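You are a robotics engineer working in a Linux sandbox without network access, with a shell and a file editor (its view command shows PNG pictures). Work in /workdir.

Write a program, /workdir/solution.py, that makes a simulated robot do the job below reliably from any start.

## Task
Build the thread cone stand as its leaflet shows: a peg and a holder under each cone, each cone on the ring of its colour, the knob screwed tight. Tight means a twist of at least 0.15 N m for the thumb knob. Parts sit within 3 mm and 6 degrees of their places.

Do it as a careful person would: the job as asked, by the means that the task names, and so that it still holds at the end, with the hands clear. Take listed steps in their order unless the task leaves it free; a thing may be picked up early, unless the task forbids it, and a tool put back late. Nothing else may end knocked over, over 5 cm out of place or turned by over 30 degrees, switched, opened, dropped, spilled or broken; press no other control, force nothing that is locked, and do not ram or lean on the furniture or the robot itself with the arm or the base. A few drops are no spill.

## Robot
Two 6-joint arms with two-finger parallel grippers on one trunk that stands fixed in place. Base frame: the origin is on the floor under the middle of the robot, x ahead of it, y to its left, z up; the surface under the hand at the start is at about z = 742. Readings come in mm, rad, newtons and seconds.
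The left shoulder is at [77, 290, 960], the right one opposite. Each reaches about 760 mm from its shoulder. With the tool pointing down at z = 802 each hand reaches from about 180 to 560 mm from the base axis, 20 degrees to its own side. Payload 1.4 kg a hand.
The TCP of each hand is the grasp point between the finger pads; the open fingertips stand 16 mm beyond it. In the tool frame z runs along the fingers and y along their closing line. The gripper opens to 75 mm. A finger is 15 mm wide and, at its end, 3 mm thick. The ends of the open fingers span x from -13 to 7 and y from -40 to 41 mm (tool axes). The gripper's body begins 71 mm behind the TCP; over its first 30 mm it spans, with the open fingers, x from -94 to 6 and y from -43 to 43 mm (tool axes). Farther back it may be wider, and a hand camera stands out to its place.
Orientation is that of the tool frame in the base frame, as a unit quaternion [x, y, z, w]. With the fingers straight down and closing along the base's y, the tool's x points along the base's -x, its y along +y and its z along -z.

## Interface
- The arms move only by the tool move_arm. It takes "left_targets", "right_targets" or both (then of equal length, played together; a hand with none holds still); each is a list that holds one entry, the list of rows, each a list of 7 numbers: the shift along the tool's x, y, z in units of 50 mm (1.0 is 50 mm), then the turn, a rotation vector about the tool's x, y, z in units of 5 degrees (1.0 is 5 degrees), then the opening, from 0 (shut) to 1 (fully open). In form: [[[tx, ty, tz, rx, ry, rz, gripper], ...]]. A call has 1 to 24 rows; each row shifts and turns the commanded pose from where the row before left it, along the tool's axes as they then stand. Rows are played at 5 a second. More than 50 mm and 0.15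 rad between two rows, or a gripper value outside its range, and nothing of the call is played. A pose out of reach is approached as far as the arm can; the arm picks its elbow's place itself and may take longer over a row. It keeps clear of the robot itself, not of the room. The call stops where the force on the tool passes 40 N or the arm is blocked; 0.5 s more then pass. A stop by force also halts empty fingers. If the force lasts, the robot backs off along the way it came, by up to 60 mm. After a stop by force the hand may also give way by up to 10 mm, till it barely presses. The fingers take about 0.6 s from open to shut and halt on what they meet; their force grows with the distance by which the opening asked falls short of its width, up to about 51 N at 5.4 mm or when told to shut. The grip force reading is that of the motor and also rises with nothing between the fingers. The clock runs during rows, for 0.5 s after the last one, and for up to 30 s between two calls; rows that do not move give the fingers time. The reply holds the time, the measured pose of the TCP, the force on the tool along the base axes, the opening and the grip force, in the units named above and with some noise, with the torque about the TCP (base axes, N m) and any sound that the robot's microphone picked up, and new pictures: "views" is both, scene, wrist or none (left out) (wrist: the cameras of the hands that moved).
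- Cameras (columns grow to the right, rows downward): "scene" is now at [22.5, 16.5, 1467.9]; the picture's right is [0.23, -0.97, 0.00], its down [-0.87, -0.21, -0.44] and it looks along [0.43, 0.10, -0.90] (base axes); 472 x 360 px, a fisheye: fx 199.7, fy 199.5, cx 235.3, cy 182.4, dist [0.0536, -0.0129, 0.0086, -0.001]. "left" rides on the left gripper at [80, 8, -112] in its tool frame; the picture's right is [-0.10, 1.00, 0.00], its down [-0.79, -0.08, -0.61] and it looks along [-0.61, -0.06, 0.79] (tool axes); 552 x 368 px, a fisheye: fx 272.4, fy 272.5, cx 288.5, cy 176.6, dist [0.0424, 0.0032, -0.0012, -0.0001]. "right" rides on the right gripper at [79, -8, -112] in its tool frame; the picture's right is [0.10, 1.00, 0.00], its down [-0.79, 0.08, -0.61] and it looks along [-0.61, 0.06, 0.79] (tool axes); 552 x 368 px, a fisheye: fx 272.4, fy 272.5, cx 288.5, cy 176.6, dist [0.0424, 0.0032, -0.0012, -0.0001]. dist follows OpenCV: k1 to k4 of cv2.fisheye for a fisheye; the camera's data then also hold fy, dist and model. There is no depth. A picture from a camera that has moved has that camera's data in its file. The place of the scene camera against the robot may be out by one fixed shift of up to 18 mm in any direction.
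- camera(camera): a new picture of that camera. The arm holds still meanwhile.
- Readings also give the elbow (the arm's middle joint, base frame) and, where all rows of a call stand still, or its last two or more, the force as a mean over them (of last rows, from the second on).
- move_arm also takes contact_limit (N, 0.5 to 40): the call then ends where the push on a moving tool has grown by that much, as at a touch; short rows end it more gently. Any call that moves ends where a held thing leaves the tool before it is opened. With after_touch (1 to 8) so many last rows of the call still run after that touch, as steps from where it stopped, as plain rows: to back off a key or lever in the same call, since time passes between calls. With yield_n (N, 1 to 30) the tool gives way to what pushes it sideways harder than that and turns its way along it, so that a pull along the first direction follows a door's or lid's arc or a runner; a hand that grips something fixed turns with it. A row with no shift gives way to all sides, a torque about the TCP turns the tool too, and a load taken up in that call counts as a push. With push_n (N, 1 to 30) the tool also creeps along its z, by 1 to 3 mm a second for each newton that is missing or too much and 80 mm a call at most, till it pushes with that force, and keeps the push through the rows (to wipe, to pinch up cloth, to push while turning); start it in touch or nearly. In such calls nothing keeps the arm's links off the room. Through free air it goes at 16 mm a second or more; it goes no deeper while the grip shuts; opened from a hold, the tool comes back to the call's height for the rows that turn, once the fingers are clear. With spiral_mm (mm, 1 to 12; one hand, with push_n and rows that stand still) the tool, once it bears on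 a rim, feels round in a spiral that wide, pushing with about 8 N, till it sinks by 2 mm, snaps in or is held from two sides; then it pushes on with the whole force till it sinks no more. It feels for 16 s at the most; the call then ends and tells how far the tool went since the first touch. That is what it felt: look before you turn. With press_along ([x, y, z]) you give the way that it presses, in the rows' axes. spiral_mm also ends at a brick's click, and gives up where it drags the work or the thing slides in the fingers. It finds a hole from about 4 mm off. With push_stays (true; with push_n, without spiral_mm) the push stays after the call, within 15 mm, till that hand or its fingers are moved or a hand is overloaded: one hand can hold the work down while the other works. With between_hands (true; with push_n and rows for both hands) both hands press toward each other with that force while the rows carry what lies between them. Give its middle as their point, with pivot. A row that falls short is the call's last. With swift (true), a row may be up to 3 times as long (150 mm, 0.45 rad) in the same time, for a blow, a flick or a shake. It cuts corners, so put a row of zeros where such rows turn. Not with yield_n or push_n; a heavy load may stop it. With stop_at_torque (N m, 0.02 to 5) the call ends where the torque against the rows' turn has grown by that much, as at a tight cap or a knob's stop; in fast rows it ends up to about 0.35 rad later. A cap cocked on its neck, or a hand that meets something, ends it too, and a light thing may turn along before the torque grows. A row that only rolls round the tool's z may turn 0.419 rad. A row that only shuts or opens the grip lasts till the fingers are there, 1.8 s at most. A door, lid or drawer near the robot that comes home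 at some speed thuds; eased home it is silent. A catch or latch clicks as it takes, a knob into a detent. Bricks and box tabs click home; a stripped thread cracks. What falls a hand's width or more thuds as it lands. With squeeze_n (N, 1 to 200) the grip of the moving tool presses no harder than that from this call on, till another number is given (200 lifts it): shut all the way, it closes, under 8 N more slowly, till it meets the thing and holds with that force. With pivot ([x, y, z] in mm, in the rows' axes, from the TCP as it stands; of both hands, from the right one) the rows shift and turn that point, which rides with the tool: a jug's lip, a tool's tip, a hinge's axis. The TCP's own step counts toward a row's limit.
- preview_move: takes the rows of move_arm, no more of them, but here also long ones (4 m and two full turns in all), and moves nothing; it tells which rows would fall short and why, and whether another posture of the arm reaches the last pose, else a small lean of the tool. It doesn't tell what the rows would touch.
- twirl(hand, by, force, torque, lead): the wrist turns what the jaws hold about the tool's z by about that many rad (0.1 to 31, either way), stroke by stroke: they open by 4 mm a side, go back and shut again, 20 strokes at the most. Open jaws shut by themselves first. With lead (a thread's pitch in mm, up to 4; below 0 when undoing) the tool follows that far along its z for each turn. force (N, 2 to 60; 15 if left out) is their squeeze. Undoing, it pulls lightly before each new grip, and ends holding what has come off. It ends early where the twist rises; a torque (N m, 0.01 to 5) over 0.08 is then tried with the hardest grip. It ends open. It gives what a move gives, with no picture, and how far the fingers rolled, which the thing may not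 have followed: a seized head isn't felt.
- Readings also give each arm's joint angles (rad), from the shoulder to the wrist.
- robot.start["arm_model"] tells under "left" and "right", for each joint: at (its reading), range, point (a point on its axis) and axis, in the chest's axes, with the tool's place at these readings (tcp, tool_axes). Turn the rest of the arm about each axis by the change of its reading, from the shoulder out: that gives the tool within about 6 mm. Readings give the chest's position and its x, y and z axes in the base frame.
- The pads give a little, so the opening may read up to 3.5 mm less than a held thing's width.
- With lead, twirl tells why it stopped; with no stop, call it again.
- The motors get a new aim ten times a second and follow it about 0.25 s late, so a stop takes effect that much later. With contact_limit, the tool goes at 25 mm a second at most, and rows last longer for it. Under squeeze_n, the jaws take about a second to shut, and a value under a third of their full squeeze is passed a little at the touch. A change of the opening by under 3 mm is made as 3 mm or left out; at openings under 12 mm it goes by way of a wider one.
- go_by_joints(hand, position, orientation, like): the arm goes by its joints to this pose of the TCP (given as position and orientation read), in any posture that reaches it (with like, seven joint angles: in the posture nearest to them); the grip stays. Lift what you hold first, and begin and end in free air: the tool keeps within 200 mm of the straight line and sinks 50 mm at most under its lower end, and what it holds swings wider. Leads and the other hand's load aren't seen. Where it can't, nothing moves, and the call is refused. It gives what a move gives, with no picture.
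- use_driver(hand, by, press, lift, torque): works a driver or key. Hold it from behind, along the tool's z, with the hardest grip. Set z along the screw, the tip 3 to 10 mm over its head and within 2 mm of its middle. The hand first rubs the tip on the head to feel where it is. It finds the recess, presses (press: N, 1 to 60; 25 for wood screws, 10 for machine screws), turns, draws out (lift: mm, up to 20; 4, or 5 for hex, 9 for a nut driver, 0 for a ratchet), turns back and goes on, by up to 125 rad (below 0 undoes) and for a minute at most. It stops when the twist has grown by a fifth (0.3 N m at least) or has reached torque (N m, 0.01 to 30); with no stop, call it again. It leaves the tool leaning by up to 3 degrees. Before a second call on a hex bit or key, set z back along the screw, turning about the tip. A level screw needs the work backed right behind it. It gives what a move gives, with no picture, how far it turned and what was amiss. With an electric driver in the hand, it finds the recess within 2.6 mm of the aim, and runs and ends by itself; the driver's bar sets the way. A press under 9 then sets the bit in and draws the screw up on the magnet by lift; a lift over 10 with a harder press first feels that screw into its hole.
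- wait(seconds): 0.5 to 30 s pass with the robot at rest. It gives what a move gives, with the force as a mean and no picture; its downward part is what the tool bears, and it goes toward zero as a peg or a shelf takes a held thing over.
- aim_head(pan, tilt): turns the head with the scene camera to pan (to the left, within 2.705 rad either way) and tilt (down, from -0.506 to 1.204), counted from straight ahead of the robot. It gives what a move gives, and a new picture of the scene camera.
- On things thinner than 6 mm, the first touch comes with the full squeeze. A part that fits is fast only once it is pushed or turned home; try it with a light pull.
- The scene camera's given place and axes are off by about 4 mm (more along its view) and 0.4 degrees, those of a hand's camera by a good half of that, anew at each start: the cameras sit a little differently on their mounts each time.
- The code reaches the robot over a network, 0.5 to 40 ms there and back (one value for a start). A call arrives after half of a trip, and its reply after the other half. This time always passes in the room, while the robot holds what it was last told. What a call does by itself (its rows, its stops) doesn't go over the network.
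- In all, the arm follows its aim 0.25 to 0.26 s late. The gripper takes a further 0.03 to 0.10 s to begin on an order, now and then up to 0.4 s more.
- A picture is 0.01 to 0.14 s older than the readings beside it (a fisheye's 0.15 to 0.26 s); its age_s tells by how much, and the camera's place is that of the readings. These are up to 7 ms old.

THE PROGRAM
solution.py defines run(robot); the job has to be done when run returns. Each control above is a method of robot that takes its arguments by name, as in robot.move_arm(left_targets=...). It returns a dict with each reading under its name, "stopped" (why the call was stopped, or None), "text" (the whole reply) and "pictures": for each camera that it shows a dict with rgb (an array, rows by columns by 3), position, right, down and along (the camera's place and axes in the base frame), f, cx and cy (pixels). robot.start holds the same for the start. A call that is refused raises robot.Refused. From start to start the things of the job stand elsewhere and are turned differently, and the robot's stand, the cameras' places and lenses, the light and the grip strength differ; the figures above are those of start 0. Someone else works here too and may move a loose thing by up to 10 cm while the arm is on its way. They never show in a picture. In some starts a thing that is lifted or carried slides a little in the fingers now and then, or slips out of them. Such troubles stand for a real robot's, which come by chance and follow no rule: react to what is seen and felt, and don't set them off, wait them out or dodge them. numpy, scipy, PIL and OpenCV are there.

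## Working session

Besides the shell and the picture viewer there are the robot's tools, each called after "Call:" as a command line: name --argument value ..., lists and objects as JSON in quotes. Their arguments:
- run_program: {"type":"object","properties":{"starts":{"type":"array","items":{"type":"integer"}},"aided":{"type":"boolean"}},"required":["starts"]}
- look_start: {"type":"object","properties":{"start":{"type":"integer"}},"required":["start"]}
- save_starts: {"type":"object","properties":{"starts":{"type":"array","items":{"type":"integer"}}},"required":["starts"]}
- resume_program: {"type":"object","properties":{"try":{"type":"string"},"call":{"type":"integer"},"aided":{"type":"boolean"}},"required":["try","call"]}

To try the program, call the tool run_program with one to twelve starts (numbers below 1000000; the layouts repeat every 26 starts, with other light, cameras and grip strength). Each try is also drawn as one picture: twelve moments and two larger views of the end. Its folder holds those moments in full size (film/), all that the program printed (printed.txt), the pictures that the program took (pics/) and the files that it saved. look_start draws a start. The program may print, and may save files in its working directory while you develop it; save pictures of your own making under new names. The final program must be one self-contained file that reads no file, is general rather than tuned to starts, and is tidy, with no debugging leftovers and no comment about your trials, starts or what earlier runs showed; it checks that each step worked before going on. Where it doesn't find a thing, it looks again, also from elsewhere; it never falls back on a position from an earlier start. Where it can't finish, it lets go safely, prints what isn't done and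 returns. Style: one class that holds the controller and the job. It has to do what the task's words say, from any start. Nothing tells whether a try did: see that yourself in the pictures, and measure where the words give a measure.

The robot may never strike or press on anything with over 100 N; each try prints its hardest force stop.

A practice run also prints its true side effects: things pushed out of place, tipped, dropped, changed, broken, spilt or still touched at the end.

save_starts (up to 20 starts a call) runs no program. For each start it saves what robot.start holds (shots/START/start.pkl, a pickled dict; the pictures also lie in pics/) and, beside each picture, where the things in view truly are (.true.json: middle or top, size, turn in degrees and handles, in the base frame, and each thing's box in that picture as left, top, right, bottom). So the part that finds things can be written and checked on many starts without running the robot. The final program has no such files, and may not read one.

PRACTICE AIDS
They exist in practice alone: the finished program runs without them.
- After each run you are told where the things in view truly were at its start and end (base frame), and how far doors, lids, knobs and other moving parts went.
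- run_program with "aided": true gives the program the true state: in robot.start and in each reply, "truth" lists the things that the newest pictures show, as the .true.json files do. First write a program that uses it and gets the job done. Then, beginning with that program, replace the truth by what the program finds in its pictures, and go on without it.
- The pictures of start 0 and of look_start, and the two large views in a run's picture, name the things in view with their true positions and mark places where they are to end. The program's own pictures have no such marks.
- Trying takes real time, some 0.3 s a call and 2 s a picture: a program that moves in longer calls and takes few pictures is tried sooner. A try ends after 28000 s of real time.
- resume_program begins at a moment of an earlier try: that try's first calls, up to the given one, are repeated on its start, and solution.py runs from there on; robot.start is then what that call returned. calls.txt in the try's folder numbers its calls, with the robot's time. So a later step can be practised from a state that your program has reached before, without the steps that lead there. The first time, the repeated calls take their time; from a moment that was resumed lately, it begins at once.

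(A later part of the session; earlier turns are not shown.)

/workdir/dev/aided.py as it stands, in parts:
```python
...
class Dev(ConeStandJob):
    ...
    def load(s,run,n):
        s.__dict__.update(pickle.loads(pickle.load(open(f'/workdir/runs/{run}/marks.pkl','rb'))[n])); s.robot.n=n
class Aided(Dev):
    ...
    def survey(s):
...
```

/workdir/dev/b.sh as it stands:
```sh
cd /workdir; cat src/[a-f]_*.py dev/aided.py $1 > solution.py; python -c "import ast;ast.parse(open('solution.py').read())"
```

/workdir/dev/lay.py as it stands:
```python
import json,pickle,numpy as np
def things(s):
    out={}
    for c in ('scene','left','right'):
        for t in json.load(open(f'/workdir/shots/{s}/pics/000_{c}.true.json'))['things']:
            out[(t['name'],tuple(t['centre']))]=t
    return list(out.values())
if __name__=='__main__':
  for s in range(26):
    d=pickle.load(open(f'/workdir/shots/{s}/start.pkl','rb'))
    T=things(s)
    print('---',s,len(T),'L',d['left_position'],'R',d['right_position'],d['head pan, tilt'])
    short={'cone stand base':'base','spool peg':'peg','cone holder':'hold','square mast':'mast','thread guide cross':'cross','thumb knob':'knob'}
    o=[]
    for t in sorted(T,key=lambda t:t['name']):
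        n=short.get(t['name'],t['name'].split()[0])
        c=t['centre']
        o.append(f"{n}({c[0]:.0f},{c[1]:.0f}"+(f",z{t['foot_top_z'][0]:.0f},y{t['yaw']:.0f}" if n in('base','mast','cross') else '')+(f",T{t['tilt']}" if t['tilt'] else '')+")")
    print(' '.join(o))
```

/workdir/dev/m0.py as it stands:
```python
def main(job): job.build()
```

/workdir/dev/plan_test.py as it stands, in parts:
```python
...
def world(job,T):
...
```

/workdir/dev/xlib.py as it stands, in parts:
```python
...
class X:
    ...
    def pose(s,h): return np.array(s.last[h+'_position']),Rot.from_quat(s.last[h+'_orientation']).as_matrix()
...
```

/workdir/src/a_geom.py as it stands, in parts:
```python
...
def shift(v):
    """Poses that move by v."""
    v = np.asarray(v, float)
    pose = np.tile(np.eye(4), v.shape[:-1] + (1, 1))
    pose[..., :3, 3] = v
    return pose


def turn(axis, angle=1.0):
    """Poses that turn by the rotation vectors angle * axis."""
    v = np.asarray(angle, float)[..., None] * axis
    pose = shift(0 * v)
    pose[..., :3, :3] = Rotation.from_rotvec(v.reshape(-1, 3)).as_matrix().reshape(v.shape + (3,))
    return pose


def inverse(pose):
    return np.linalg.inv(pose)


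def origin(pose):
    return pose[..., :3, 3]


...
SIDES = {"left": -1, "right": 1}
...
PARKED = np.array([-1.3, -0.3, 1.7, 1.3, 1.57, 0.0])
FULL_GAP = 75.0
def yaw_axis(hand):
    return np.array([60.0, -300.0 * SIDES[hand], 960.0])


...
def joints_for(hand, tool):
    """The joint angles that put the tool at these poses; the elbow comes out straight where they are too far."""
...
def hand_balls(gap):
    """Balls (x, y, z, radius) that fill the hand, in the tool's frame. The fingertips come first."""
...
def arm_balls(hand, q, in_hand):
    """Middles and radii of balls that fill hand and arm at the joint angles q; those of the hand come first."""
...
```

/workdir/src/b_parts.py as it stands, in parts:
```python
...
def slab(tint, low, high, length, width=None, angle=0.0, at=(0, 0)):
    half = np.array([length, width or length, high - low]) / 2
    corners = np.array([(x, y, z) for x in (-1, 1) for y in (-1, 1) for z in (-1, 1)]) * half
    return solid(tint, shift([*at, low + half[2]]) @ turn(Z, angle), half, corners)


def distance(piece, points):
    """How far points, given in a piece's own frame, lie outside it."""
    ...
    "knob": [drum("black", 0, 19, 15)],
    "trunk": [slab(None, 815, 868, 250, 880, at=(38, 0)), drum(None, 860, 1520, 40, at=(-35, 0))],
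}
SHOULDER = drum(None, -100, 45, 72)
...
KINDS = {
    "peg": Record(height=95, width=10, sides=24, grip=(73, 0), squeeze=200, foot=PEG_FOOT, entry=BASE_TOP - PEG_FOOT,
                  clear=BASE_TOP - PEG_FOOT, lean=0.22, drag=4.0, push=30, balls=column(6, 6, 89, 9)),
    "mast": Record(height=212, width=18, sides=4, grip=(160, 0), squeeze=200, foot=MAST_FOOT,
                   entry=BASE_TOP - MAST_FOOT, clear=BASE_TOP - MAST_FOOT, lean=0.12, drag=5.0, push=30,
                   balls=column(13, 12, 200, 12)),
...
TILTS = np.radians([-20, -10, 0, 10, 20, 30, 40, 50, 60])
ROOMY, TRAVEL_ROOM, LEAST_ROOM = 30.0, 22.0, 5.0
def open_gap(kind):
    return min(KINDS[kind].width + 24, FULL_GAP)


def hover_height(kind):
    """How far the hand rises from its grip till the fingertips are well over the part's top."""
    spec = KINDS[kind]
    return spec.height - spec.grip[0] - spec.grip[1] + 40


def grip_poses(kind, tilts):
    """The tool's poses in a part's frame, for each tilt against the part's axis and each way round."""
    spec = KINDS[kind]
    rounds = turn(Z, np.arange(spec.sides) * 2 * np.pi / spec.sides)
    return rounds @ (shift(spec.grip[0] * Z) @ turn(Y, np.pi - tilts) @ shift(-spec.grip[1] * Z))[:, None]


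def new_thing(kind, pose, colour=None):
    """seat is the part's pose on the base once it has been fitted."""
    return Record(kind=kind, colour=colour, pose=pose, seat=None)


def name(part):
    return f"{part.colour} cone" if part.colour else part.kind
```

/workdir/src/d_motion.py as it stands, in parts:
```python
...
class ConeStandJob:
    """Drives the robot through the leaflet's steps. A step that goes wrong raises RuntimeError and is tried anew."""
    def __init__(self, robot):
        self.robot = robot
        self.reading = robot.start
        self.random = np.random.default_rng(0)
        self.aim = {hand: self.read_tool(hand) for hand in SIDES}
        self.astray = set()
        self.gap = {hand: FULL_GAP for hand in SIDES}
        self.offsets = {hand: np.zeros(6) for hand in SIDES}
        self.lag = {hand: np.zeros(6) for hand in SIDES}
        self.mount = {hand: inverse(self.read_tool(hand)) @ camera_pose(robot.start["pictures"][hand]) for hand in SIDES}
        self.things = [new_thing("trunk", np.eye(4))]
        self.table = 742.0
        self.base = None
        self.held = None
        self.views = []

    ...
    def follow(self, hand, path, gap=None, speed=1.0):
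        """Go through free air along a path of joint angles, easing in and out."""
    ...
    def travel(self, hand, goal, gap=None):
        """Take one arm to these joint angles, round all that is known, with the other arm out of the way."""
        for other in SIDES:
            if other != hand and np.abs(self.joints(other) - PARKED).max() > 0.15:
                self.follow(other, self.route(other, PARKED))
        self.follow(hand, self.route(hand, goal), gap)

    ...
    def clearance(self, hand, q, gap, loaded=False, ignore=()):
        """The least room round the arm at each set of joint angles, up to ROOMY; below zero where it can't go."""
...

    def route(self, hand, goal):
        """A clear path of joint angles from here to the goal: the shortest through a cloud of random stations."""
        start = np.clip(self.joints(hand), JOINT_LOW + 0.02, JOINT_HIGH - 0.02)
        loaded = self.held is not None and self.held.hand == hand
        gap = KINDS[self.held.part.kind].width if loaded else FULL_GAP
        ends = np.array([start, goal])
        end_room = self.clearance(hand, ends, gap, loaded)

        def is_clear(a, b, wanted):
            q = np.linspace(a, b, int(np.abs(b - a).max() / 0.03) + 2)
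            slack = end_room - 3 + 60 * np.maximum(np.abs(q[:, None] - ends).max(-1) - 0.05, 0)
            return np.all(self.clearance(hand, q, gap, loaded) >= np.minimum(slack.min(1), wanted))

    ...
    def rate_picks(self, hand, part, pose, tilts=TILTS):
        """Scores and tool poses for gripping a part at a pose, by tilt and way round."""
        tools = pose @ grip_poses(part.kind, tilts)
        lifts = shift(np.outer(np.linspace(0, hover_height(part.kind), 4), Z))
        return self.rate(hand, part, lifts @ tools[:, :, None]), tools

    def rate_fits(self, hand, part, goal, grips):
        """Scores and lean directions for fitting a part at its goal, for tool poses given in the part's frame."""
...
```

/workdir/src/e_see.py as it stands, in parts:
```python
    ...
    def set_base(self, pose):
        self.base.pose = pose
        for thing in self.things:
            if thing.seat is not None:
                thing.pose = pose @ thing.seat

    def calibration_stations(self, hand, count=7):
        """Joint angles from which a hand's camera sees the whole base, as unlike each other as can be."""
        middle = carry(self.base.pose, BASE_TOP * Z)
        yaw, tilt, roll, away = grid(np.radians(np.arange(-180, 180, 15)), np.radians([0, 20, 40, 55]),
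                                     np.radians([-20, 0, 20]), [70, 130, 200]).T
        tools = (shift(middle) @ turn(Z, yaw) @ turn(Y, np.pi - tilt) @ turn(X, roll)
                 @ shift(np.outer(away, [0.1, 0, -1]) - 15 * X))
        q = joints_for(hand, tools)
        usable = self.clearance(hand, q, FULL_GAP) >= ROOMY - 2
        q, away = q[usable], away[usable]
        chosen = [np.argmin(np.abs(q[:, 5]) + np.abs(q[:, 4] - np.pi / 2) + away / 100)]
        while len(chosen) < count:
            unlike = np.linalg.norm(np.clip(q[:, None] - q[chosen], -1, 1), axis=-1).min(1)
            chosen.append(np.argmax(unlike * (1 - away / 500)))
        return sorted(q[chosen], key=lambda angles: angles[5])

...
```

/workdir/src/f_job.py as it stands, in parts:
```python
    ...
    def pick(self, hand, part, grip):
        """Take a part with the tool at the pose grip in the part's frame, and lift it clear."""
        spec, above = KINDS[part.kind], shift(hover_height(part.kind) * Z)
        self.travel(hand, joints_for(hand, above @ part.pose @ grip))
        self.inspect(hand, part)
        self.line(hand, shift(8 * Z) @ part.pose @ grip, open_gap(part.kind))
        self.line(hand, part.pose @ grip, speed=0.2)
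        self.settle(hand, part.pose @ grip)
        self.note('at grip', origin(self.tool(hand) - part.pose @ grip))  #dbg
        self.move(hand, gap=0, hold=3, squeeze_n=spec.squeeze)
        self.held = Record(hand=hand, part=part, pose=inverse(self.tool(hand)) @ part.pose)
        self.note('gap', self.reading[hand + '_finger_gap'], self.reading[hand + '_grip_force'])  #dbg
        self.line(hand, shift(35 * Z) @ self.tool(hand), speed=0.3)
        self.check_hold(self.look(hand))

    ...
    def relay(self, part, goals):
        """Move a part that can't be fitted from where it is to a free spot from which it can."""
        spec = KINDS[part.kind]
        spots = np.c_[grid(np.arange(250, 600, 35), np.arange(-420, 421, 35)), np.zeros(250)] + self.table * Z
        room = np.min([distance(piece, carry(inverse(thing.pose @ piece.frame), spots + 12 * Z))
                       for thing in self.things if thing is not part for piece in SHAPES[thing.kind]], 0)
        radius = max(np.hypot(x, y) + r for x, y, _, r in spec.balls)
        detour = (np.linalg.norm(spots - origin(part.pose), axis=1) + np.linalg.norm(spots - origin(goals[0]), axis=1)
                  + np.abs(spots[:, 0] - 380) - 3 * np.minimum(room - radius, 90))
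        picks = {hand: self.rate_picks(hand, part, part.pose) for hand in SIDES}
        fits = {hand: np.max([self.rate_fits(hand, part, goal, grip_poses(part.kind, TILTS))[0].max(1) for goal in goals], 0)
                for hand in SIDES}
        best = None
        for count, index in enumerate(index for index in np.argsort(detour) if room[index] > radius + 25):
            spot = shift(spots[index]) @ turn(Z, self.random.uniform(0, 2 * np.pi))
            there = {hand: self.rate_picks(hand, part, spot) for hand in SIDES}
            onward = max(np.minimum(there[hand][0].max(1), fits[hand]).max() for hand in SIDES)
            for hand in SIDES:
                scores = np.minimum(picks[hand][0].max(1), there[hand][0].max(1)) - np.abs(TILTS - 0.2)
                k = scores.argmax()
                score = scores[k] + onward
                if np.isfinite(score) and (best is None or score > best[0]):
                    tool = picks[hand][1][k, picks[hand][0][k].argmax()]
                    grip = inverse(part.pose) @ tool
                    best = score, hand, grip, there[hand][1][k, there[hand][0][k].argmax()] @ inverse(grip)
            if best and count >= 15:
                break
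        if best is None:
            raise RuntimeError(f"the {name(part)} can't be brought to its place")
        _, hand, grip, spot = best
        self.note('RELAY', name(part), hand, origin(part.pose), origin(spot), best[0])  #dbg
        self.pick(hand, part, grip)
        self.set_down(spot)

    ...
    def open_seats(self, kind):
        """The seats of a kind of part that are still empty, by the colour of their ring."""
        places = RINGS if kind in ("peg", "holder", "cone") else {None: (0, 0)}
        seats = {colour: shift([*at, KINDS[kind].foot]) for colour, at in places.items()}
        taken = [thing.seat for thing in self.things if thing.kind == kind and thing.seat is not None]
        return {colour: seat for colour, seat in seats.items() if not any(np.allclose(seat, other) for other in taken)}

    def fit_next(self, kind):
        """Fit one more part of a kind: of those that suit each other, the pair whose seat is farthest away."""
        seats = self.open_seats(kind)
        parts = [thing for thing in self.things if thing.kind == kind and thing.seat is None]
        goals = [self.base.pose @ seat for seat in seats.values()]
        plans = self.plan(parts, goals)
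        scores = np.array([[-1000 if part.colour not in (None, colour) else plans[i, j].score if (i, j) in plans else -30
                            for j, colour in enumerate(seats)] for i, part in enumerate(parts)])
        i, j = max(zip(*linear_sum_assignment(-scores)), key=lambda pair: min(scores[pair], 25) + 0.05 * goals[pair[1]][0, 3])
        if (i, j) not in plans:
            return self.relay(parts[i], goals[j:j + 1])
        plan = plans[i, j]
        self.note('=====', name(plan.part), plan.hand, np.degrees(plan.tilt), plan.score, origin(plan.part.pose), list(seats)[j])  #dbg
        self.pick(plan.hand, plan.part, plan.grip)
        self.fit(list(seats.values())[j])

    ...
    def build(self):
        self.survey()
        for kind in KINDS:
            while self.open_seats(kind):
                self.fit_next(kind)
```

```bash
cd /workdir; cat > dev/t.py <<'E'
for f in ('a_geom','b_parts'): exec(open(f'/workdir/src/{f}.py').read())
import pickle,re
np.set_printoptions(precision=1,suppress=True,linewidth=200)
o=pickle.load(open('/workdir/runs/015_start11/prev.pkl','rb'))
good=[];bad=[]
for g,qs,t in o:
    k=len(qs)
    if 'short' in t:
        k=int(re.search(r'row (\d+)',t).group(1))-1
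        if k>6 and 'body' in t: bad.append(qs[k])
    good+=list(qs[max(6,k-3):k])
good=np.array(good);bad=np.array(bad); print(len(good),len(bad))
def sd(q,Xf,Z0,Z1,gap):
    m,r=arm_balls('right',q,hand_balls(gap)); m=m[:,:-3]; r=r[:-3]
    a=distance(slab(None,Z0,Z1,400,880),m-[Xf-200,0,(Z0+Z1)/2])-r
    n=len(hand_balls(gap)); b=(distance(SHOULDER,m[:,:n]-yaw_axis('right')-origin(SHOULDER.frame))-r[:n]).min(1)
    return a.min(1),a.argmin(1),b
res=[]
for gap in (54,75):
  for Z1 in (845,855,865):
    for Z0 in (790,810,820,830,840):
        b,i,s=sd(bad,163,Z0,Z1,gap); g,_,_=sd(good,163,Z0,Z1,gap); b=b[s>0]
        m=np.percentile(b,99); res.append(((g<m).sum(),gap,Z0,Z1,m.round(1),np.percentile(b,[5,50,90,100]),np.percentile(g,[0,1,5])))
for r in sorted(res,key=lambda r:r[0])[:6]: print(r)
_,gap,Z0,Z1,*_=min(res,key=lambda r:r[0]); b,i,s=sd(bad,163,Z0,Z1,gap); g,j,_=sd(good,163,Z0,Z1,gap); hb=hand_balls(gap)
for k in np.unique(i): 
    if (i==k).sum()>2: print(k,hb[k] if k<len(hb) else '',(i==k).sum(),'bad max',np.sort(b[(i==k)&(s>0)])[::-1][:3],'good min',np.sort(g[j==k])[:3])
E
python dev/t.py
```

```text
2602 832
(np.int64(494), 54, 810, 845, np.float64(5.0), array([-16. ,  -3.9,   1.3,   7.5]), array([-24.5,  -9.7,  -1.3]))
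(np.int64(535), 54, 790, 855, np.float64(2.0), array([-19.1,  -6.5,  -1.4,   5.2]), array([-24.5, -13. ,  -5.2]))
(np.int64(569), 54, 790, 845, np.float64(4.7), array([-18.8,  -4.8,   0. ,   7.2]), array([-24.5, -12.5,  -3.1]))
(np.int64(596), 54, 810, 855, np.float64(3.5), array([-17.2,  -5.8,   0. ,   7.5]), array([-24.5, -11. ,  -4.2]))
(np.int64(626), 75, 790, 855, np.float64(-2.2), array([-20.8, -13. ,  -6.3,   5.2]), array([-24.5, -13.1,  -8.9]))
(np.int64(716), 54, 790, 865, np.float64(1.8), array([-21. ,  -7.5,  -2. ,   3. ]), array([-24.5, -14.8, -10.1]))
14 [  1. -33.  -8.   6.] 6 bad max [ 0.7  0.4 -1.4] good min [1.  2.1 5.2]
15 [ 1. 33. -8.  6.] 5 bad max [ 1.7 -4.9 -8.7] good min [-0.   1.3  1.5]
17 [-31.  35. -21.   8.] 10 bad max [ 0.4 -2.1 -2.3] good min [0.9 4.  4.7]
20 [ -1. -35. -21.   8.] 6 bad max [ 0.7 -0.7 -4.1] good min [2.7 4.7 5.8]
21 [ -1.  35. -21.   8.] 7 bad max [-0.1 -2.1 -2.2] good min [5.3 7.7 7.9]
22 [-48.  -37.5 -36.   10.5] 4 bad max [-0.8 -2.3 -2.6] good min [5.9 7.4 7.5]
23 [-48.   37.5 -36.   10.5] 36 bad max [2.7 2.1 1.6] good min [-0.4  0.   1.5]
25 [-26.   37.5 -36.   10.5] 4 bad max [ -1.5  -4.2 -10.3] good min [-1.1  2.2  5.8]
26 [ -4.  -37.5 -36.   10.5] 19 bad max [2.7 1.4 0.9] good min [2.8 5.2 5.7]
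27 [ -4.   37.5 -36.   10.5] 22 bad max [4.3 4.2 2.5] good min [0.8 1.6 2.5]
28 [-83. -40. -52.  13.] 25 bad max [ 5.   0.1 -0.6] good min [-4.2 -3.   0. ]
29 [-83.  40. -52.  13.] 113 bad max [5.  5.  4.6] good min [-1.3 -1.  -0.9]
30 [-57. -40. -52.  13.] 8 bad max [ 1.2 -3.3 -4.2] good min [-4.2  1.6  3.4]
31 [-57.  40. -52.  13.] 20 bad max [7.2 3.2 2.5] good min [-1.   0.3  0.8]
32 [-31. -40. -52.  13.] 4 bad max [-1.9 -3.6 -8.4] good min [0.1 1.6 4.2]
33 [-31.  40. -52.  13.] 11 bad max [-1.8 -2.3 -2.6] good min [-2.4 -1.3 -0.7]
34 [ -6. -40. -52.  13.] 125 bad max [3.8 3.5 3.1] good min [-1.9 -1.1  0.1]
35 [ -6.  40. -52.  13.] 146 bad max [3.8 2.8 2.8] good min [-1.  -0.6 -0.5]
36 [-80. -28. -78.  16.] 3 bad max [ 3.1 -0.1 -7. ] good min [ 0.7  9.1 10. ]
38 [-80.  28. -78.  16.] 30 bad max [5.2 4.1 4. ] good min [-1.6  0.8  0.8]
47 [ -8.  28. -78.  16.] 7 bad max [ 2.7 -1.2 -2.9] good min [-1.4  4.9  6.7]
53 [  32.    0. -122.    9.] 9 bad max [3.  2.2 1.2] good min [-0.7  5.7  5.8]
54 [  50.    0. -122.    9.] 7 bad max [ 2.1 -1.1 -2.8] good min [3.  4.6 5.4]
56 [  87.    0. -121.   24.] 193 bad max [7.5 5.9 5.3] good min [-24.5 -16.8 -15.9]
```

```bash
cd /workdir; sed -i 's/slab(None, 815, 868, 250, 880, at=(38, 0))/slab(None, 810, 850, 250, 880, at=(38, 0))/' src/b_parts.py; cat > dev/t.py <<'E'
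import sys; sys.argv=['x']; __name__='m'
exec(open('/workdir/dev/plan_test.py').read())
TL=np.radians(np.arange(-40,71,10))
for s in range(26):
    job=ConeStandJob(Record(start=pickle.load(open(f'/workdir/shots/{s}/start.pkl','rb')))); world(job,things(s)); job.things.pop(); job.joints=lambda h:PARKED
    for p in job.things:
        if p.kind in KINDS and p.pose[0,3]<235:
            print(s,name(p),origin(p.pose)[:2])
            for h in SIDES:
                tools=p.pose@grip_poses(p.kind,TL); lifts=shift(np.outer(np.linspace(0,hover_height(p.kind),4),Z))
                r=job.clearance(h,joints_for(h,lifts@tools[:,:,None]),open_gap(p.kind),ignore=[p]).min(-1).max(-1)
                r2=job.clearance(h,joints_for(h,tools),KINDS[p.kind].width+14,ignore=[p]).max(-1)
                if r2.max()>0: print('   ',h[0],r.round().astype(int).clip(-9),r2.round().astype(int).clip(-9))
E
python dev/t.py
```

```text
0 holder [210. 400.]
    l [-5 12 16 20 12  1 -7 -9 -5 -7 -9 -9] [-5 12 16 20 12  4 -4 -3 -5 -2 -9 -9]
7 holder [215. 298.]
    l [-5 12 16 19 10 -3 -8 -8 -8 -9 -9 -9] [-4 12 16 19 13 -1 -3 -3 -8 -9 -9 -9]
    r [-9 -9 -9 -9 -9 -9 -9 -9 -7  2 -9 -9] [-9 -9 -9 -9 -9 -9 -9 -9 -2  5 -9 -9]
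7 knob [189.  41.]
    l [-9 -8  1 12 13 -4 -1 -9 -5 -3 -9 -9] [-7 -4  1 12 13 -4 -1 -9 -5 -3 -9 -9]
    r [-9 -9  1 12 13 -4 -9 -9 -6 -9 -9 -9] [-9 -2  1 12 13 -4 -9 -9 -6 -9 -9 -7]
8 holder [229. -96.]
    l [-9 -9  3 13 10  7  5  4  8  6 -7 -9] [-9 -9  3 14 15 12 11 10 10  7 -7 -9]
    r [-5 -4  5 13 11  7  6  5  5  7 -9 -9] [-5 12  8 14 15 12 11 11 11  7 -9 -9]
11 holder [199. -25.]
    l [-9 -9  3 12 10 -8 -9 -9 -9 -9 -9 -9] [-9 -8  3 12 10 -8 -9 -9 -9 -9 -9 -9]
    r [-2 -9  3 12 10 -8 -9 -9 -9 -6 -9 -9] [-2 -8  3 12 10 -8 -9 -9 -9 -6 -9 -9]
11 cross [ 205. -199.]
    r [-6 -4 -6 -7  6 -6 -9 -9 -9 -9 -9 -9] [-6  1 -1 -2  6 -4 -6 -7 -8 -2 -9 -9]
22 knob [223. 136.]
    l [-7  9 10 13 11  7  7  6  6  5 -4 -9] [-7 10 15 17 15 12 12 12 12  5 -4 -9]
    r [-8 -9  2 13  9  7  5  6  6  0 -9 -6] [-7 -9  2 13 14 12 10 11  9  3 -9 -6]
24 blue cone [ 217. -207.]
    l [16 17 13  4 -9 -9  8 17 10 19 19 -5] [21 22 24 27  9 -9 25 20 18 21 20 -4]
    r [15 17 21 30 30 26 23 20  7  5 -4 -7] [21 22 24 30 30 29 25 20 11  9  0 -1]
24 cross [ 225. -344.]
    r [-4 13 18 14 12  5 -6  4 -1 -9 -9 -9] [-4 13 18 14 15  5 -6  4 -1 -9 -9 -9]
```

```bash
cd /workdir; python - <<'E'
s=open('src/d_motion.py').read()
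s=s.replace("        self.base = None\n","        self.base = None\n        self.foreseen = []\n")
s=s.replace("        for thing in self.things:\n            if any(thing is other","        for thing in self.things + self.foreseen:\n            if any(thing is other")
s=s.replace("""        self.follow(hand, self.route(hand, goal), gap)""","""        self.follow(hand, self.route(hand, goal, gap), gap)""")
s=s.replace("def route(self, hand, goal):","def route(self, hand, goal, gap=None):")
s=s.replace("gap = KINDS[self.held.part.kind].width if loaded else FULL_GAP","gap = KINDS[self.held.part.kind].width if loaded else gap or self.gap[hand]")
open('src/d_motion.py','w').write(s)
s=open('src/f_job.py').read()
s=s.replace("self.travel(hand, joints_for(hand, above @ part.pose @ grip))","self.travel(hand, joints_for(hand, above @ part.pose @ grip), open_gap(part.kind))")
s=s.replace("part.pose @ grip, open_gap(part.kind))\n        self.line","part.pose @ grip)\n        self.line")
old=s[s.index("        picks = {hand: self.rate_picks(hand, part, part.pose) for hand in SIDES}"):s.index("        if best is None:")]
new='''        picks = {hand: self.rate_picks(hand, part, part.pose) for hand in SIDES}
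        self.foreseen = self.still_to_come(part.kind)
        fits = {hand: np.max([self.rate_fits(hand, part, goal, grip_poses(part.kind, TILTS))[0].max(1) for goal in goals], 0)
                for hand in SIDES}
        best = None
        for count, index in enumerate(index for index in np.argsort(detour) if room[index] > radius + 25):
            spot = shift(spots[index]) @ turn(Z, self.random.uniform(0, 2 * np.pi))
            there = {hand: self.rate_picks(hand, part, spot) for hand in SIDES}
            onward = max(np.minimum(there[hand][0].max(1), fits[hand]).max() for hand in SIDES)
            for hand in SIDES:
                scores = np.minimum(picks[hand][0].max(1), there[hand][0].max(1)) - np.abs(TILTS - 0.2)
                k = scores.argmax()
                score = scores[k] + onward
                if np.isfinite(score) and (best is None or score > best[0]):
                    tool = picks[hand][1][k, picks[hand][0][k].argmax()]
                    grip = inverse(part.pose) @ tool
                    best = score, hand, grip, there[hand][1][k, there[hand][0][k].argmax()] @ inverse(grip)
            if best and count >= 15:
                break
        self.foreseen = []
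'''
s=s.replace(old,new)
s=s.replace('''    def fit_next(self''','''    def still_to_come(self, kind):
        """The parts that will stand on the base by the time that this kind has its turn."""
        return [new_thing(earlier, self.base.pose @ seat) for earlier in list(KINDS)[:list(KINDS).index(kind)]
                for seat in self.open_seats(earlier).values()]

    def free_hemmed_in(self):
        """Move parts out of places where the growing stand would bar the way to them."""
        for part in [thing for thing in self.things if thing.kind in ("holder", "cone", "cross", "knob")]:
            if np.linalg.norm(origin(part.pose - self.base.pose)) < 250:
                self.foreseen = self.still_to_come(part.kind)
                best = max(self.rate_picks(hand, part, part.pose)[0].max() for hand in SIDES)
                self.foreseen = []
                if best < 0 <= max(self.rate_picks(hand, part, part.pose)[0].max() for hand in SIDES):
                    self.relay(part, [self.base.pose @ seat for colour, seat in self.open_seats(part.kind).items()
                                      if part.colour in (None, colour)])

    def fit_next(self''')
s=s.replace("        self.survey()\n","        self.survey()\n        self.free_hemmed_in()\n")
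open('src/f_job.py','w').write(s)
s=open('src/e_see.py').read()
s=s.replace("usable = self.clearance(hand, q, FULL_GAP) >= ROOMY - 2","usable = self.clearance(hand, q, FULL_GAP) >= TRAVEL_ROOM")
open('src/e_see.py','w').write(s)
E
sh dev/b.sh dev/m0.py; python dev/fake.py $(seq 0 12) > /tmp/o1 & sed 's#/tmp/fk#/tmp/fk2#g' dev/fake.py > /tmp/fake2.py; python /tmp/fake2.py $(seq 13 25) > /tmp/o2; wait; cat /tmp/o1 /tmp/o2 | grep -v "^  " | cut -c1-250
```

```text
0 Traceback (most recent call last):
RuntimeError: the green cone can't be brought to its place

1 Traceback (most recent call last):
RuntimeError: the green cone can't be brought to its place

2 string>", line 648, in calibration_stations
ValueError: attempt to get argmin of an empty sequence

3 ok 318 529 12 []
4 string>", line 648, in calibration_stations
ValueError: attempt to get argmin of an empty sequence

5 Traceback (most recent call last):
RuntimeError: the holder can't be brought to its place

6 Traceback (most recent call last):
RuntimeError: the holder can't be brought to its place

7 ok 333 568 16 ['RELAY knob right [189.   41.  745.2] [285. 140. ']
8 ok 359 615 15 ['RELAY peg left [604.  298.  738.2] [355. 140. 73', 'RELAY blue cone right [ 646. -355.  732.] [ 495.', 'RELAY knob left [367.  383.  732.2] [390. 140. 7']
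9 Traceback (most recent call last):
RuntimeError: the holder can't be brought to its place

10 string>", line 648, in calibration_stations
ValueError: attempt to get argmin of an empty sequence

11 ok 359 605 18 ['RELAY holder right [199. -25. 740.] [250. 210. 7', 'RELAY peg left [479.  349.  745.8] [355. 315. 74', 'RELAY blue cone right [ 516. -307.  740.] [ 460.']
12 Traceback (most recent call last):
RuntimeError: the holder can't be brought to its place

13 Traceback (most recent call last):
RuntimeError: the yellow cone can't be brought to its place

14 string>", line 648, in calibration_stations
ValueError: attempt to get argmin of an empty sequence

15 string>", line 648, in calibration_stations
ValueError: attempt to get argmin of an empty sequence

16 Traceback (most recent call last):
RuntimeError: the blue cone can't be brought to its place

17 string>", line 648, in calibration_stations
ValueError: attempt to get argmin of an empty sequence

18 Traceback (most recent call last):
RuntimeError: the green cone can't be brought to its place

19 Traceback (most recent call last):
RuntimeError: the holder can't be brought to its place

20 Traceback (most recent call last):
RuntimeError: the blue cone can't be brought to its place

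21 Traceback (most recent call last):
RuntimeError: the blue cone can't be brought to its place

22 ok 334 572 19 ['RELAY red cone right [ 486. -328.  734.] [ 495. ']
23 ok 349 597 11 ['RELAY yellow cone right [ 595. -171.  740.] [460', 'RELAY knob left [638.  311.  739.8] [390.  70. 7']
24 Traceback (most recent call last):
RuntimeError: the holder can't be brought to its place

25 ok 322 547 11 []
```

```bash
cd /workdir && ls -la . src dev && wc -l src/*.py dev/*.py && cat src/a_geom.py
```

```text
.:
total 92
drwxr-xr-x  9 agent agent  4096 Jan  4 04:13 .
drwxr-xr-x 22 root  root   4096 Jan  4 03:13 ..
drwxr-xr-x  2 agent agent  4096 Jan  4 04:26 dev
drwxr-xr-x  2 agent agent  4096 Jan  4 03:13 pics
drwxr-xr-x 16 agent agent  4096 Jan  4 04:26 runs
drwxr-xr-x 28 agent agent  4096 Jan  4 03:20 shots
-rw-r--r--  1 agent agent 53497 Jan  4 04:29 solution.py
drwxr-xr-x  2 agent agent  4096 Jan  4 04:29 src
drwxr-xr-x  3 agent agent  4096 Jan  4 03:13 start0
drwxr-xr-x  2 agent agent  4096 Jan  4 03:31 v

dev:
total 200
drwxr-xr-x 2 agent agent  4096 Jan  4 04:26 .
drwxr-xr-x 9 agent agent  4096 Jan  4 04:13 ..
-rw-r--r-- 1 agent agent  5205 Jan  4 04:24 aided.py
-rw-r--r-- 1 agent agent   124 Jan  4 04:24 b.sh
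-rw-r--r-- 1 agent agent 66154 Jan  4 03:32 cal.pkl
-rw-r--r-- 1 agent agent  1291 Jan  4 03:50 dry.py
-rw-r--r-- 1 agent agent  1716 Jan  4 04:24 fake.py
-rw-r--r-- 1 agent agent  1667 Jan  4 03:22 kin.py
-rw-r--r-- 1 agent agent   961 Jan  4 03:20 lay.py
-rw-r--r-- 1 agent agent    27 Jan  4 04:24 m0.py
-rw-r--r-- 1 agent agent   995 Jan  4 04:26 m1.py
-rw-r--r-- 1 agent agent    93 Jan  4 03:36 mk.sh
-rw-r--r-- 1 agent agent   765 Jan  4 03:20 mont.py
-rw-r--r-- 1 agent agent  2453 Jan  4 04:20 plan_test.py
-rw-r--r-- 1 agent agent   893 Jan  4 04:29 t.py
-rw-r--r-- 1 agent agent  1927 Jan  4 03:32 t2.py
-rw-r--r-- 1 agent agent   856 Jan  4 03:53 tags.py
-rw-r--r-- 1 agent agent  4215 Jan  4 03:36 vis.py
-rw-r--r-- 1 agent agent  1753 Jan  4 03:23 x1.py
-rw-r--r-- 1 agent agent   773 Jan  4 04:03 x10.py
-rw-r--r-- 1 agent agent  1026 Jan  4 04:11 x11.py
-rw-r--r-- 1 agent agent   783 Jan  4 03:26 x2.py
-rw-r--r-- 1 agent agent  1597 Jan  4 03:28 x3.py
-rw-r--r-- 1 agent agent  1426 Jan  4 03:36 x4.py
-rw-r--r-- 1 agent agent  1851 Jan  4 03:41 x5.py
-rw-r--r-- 1 agent agent  1549 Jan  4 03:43 x6.py
-rw-r--r-- 1 agent agent  1647 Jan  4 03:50 x7.py
-rw-r--r-- 1 agent agent  1359 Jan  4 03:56 x8.py
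-rw-r--r-- 1 agent agent  1897 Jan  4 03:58 x9.py
-rw-r--r-- 1 agent agent  3591 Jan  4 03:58 xlib.py
-rw-r--r-- 1 agent agent  6185 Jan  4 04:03 ylib.py

src:
total 68
drwxr-xr-x 2 agent agent  4096 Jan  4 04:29 .
drwxr-xr-x 9 agent agent  4096 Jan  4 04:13 ..
-rw-r--r-- 1 agent agent  6417 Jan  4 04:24 a_geom.py
-rw-r--r-- 1 agent agent  6624 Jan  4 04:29 b_parts.py
-rw-r--r-- 1 agent agent  5164 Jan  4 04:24 c_vision.py
-rw-r--r-- 1 agent agent 13789 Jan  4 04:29 d_motion.py
-rw-r--r-- 1 agent agent  4343 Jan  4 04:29 e_see.py
-rw-r--r-- 1 agent agent 11928 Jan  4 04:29 f_job.py
  152 src/a_geom.py
  121 src/b_parts.py
   98 src/c_vision.py
  245 src/d_motion.py
   80 src/e_see.py
  205 src/f_job.py
   82 dev/aided.py
   22 dev/dry.py
   29 dev/fake.py
   27 dev/kin.py
   19 dev/lay.py
    1 dev/m0.py
   14 dev/m1.py
   19 dev/mont.py
   38 dev/plan_test.py
   13 dev/t.py
   38 dev/t2.py
   12 dev/tags.py
   63 dev/vis.py
   40 dev/x1.py
   14 dev/x10.py
   18 dev/x11.py
   17 dev/x2.py
   35 dev/x3.py
   28 dev/x4.py
   32 dev/x5.py
   27 dev/x6.py
   26 dev/x7.py
   26 dev/x8.py
   32 dev/x9.py
   62 dev/xlib.py
  100 dev/ylib.py
 1735 total
"""Build the thread cone stand in its leaflet's order: pegs, mast, holders, cones, cross, knob.

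Lengths are in mm, angles in rad, forces in N. A pose is a 4 x 4 matrix in the robot's base frame; a part's own
frame has its origin in the middle of its foot and z along its axis.
"""
from types import SimpleNamespace as Record

import cv2
import numpy as np
from scipy.ndimage import uniform_filter1d
from scipy.optimize import least_squares, linear_sum_assignment
from scipy.sparse.csgraph import dijkstra
from scipy.spatial import ConvexHull
from scipy.spatial.transform import Rotation

X, Y, Z = np.eye(3)


# ---------------------------------------------------------------------------------------------------- geometry

def unit(v):
    return v / np.maximum(np.linalg.norm(v, axis=-1, keepdims=True), 1e-9)


def shift(v):
    """Poses that move by v."""
    v = np.asarray(v, float)
    pose = np.tile(np.eye(4), v.shape[:-1] + (1, 1))
    pose[..., :3, 3] = v
    return pose


def turn(axis, angle=1.0):
    """Poses that turn by the rotation vectors angle * axis."""
    v = np.asarray(angle, float)[..., None] * axis
    pose = shift(0 * v)
    pose[..., :3, :3] = Rotation.from_rotvec(v.reshape(-1, 3)).as_matrix().reshape(v.shape + (3,))
    return pose


def inverse(pose):
    return np.linalg.inv(pose)


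def origin(pose):
    return pose[..., :3, 3]


def carry(pose, points):
    """Points given in a pose's frame, seen from outside it."""
    return np.asarray(points, float) @ np.swapaxes(pose[..., :3, :3], -1, -2) + (
        origin(pose)[..., None, :] if pose.ndim > 2 else origin(pose))


def rotation_vector(pose):
    return Rotation.from_matrix(pose[..., :3, :3].reshape(-1, 3, 3)).as_rotvec().reshape(pose.shape[:-2] + (3,))


def about(point, motion):
    """A motion whose turning takes place about the point."""
    return shift(point) @ motion @ shift(-np.asarray(point))


def heading(pose):
    return np.arctan2(pose[1, 0], pose[0, 0])


# ---------------------------------------------------------------------------------------------------- the robot

SIDES = {"left": -1, "right": 1}
JOINT_LOW = np.array([-2.583, -1.535, 0.55, -1.535, 0.035, -2.059])
JOINT_HIGH = np.array([3.019, 2.059, 3.054, 1.535, 3.106, 2.059])
STIFFNESS = np.array([80, 80, 80, 10, 10, 10]) * 1e3  # of the joints, N mm per rad
UPPER_ARM, FOREARM, FOREARM_BEND, WRIST_LINK = 264.0, 252.25, 0.2402, 74.0
HAND_OFFSET = np.array([44.0, 0.0, 166.3])
PARKED = np.array([-1.3, -0.3, 1.7, 1.3, 1.57, 0.0])
FULL_GAP = 75.0


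def yaw_axis(hand):
    return np.array([60.0, -300.0 * SIDES[hand], 960.0])


def chain(hand, q):
    """The tool's pose, and the middles of shoulder, elbow, wrist and swivel, at the joint angles q."""
    side, q = SIDES[hand], np.asarray(q, float)
    yaw, pitch = side * q[..., 0], q[..., 1] + q[..., 2] + q[..., 3]
    outward = np.stack([np.cos(yaw), np.sin(yaw), 0 * yaw], -1)
    points = [yaw_axis(hand) + 20 * outward]
    for length, angle in ((UPPER_ARM, q[..., 1]), (FOREARM, q[..., 1] + q[..., 2] - FOREARM_BEND),
                          (WRIST_LINK, pitch)):
        points.append(points[-1] + length * (outward * np.sin(angle)[..., None] + Z * np.cos(angle)[..., None]))
    axes = turn(Z, yaw) @ turn(Y, pitch) @ turn(X, side * (q[..., 4] - np.pi / 2)) @ turn(Z, side * q[..., 5])
    return shift(points[-1]) @ axes @ shift(HAND_OFFSET), points


def tool_at(hand, q):
    return chain(hand, q)[0]


def joints_for(hand, tool):
    """The joint angles that put the tool at these poses; the elbow comes out straight where they are too far."""
    side = SIDES[hand]
    swivel = origin(tool @ shift(-HAND_OFFSET)) - yaw_axis(hand)
    yaw = np.arctan2(swivel[..., 1], swivel[..., 0])
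    axes = turn(Z, -yaw) @ tool
    pitch = np.arctan2(axes[..., 0, 2], axes[..., 2, 2]) % (2 * np.pi)
    out = np.hypot(swivel[..., 0], swivel[..., 1]) - 20 - WRIST_LINK * np.sin(pitch)
    up = swivel[..., 2] - WRIST_LINK * np.cos(pitch)
    bend = np.arccos(np.clip((out ** 2 + up ** 2 - UPPER_ARM ** 2 - FOREARM ** 2) / (2 * UPPER_ARM * FOREARM), -1, 1))
    lift = np.arctan2(out, up) - np.arctan2(FOREARM * np.sin(bend), UPPER_ARM + FOREARM * np.cos(bend))
    return np.stack([side * yaw, lift, bend + FOREARM_BEND, pitch - lift - bend - FOREARM_BEND,
                     np.pi / 2 + side * np.arcsin(np.clip(-axes[..., 1, 2], -1, 1)),
                     side * np.arctan2(axes[..., 1, 0], axes[..., 1, 1])], -1)


def joint_room(q):
    """How far the nearest joint is from the end of its range."""
    return np.minimum(q - JOINT_LOW, JOINT_HIGH - q).min(-1)


def joint_give(hand, q, point, force, torque=(0, 0, 0)):
    """How far the soft joints' aims must lie beyond q for the tool to exert a force at a point, and a torque."""
    motions = tool_at(hand, q + 1e-5 * np.eye(6)) @ inverse(tool_at(hand, q))
    moves = carry(motions, [point])[:, 0] - point
    return (moves @ force + rotation_vector(motions) @ torque) / 1e-5 / STIFFNESS


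def hand_balls(gap):
    """Balls (x, y, z, radius) that fill the hand, in the tool's frame. The fingertips come first."""
    balls = []
    for z, radius, xs in ((13, 3, (-3, 4)), (4, 4.5, (-11, -4, 3)), (-8, 6, (-21, -10, 1)), (-21, 8, (-31, -16, -1)),
                          (-36, 10.5, (-48, -26, -4)), (-52, 13, (-83, -57, -31, -6))):
        balls += [(x, side * (gap / 2 + radius), z, radius) for x in xs for side in (-1, 1)]
    balls += [(x, y, -78, 16) for x in (-80, -56, -32, -8) for y in (-28, 0, 28)]
    balls += [(-44, 0, z, 32) for z in (-105, -135, -165)]
    balls += [(x, 0, -122, 9) for x in (-4, 14, 32, 50, 66)] + [(87, 0, -121, 24)]
    return np.array(balls, float)


FINGERTIP_BALLS = 10


def arm_balls(hand, q, in_hand):
    """Middles and radii of balls that fill hand and arm at the joint angles q; those of the hand come first."""
    tool, (shoulder, elbow, wrist, swivel) = chain(hand, q)
    motor = unit(np.cross(swivel - wrist, np.cross(Z, shoulder - yaw_axis(hand))))
    links = [(swivel + 60 * motor, 36), (swivel, 36), (wrist, 42)]
    links += [(wrist + share * (elbow - wrist), 48) for share in (0.25, 0.5, 0.75, 1)]
    links += [(elbow + share * (shoulder - elbow), 50) for share in (0.3, 0.6, 1)]
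    middles = np.concatenate([carry(tool, in_hand[:, :3]), np.stack([middle for middle, _ in links], -2)], -2)
    return middles, np.r_[in_hand[:, 3], [radius for _, radius in links]]
```

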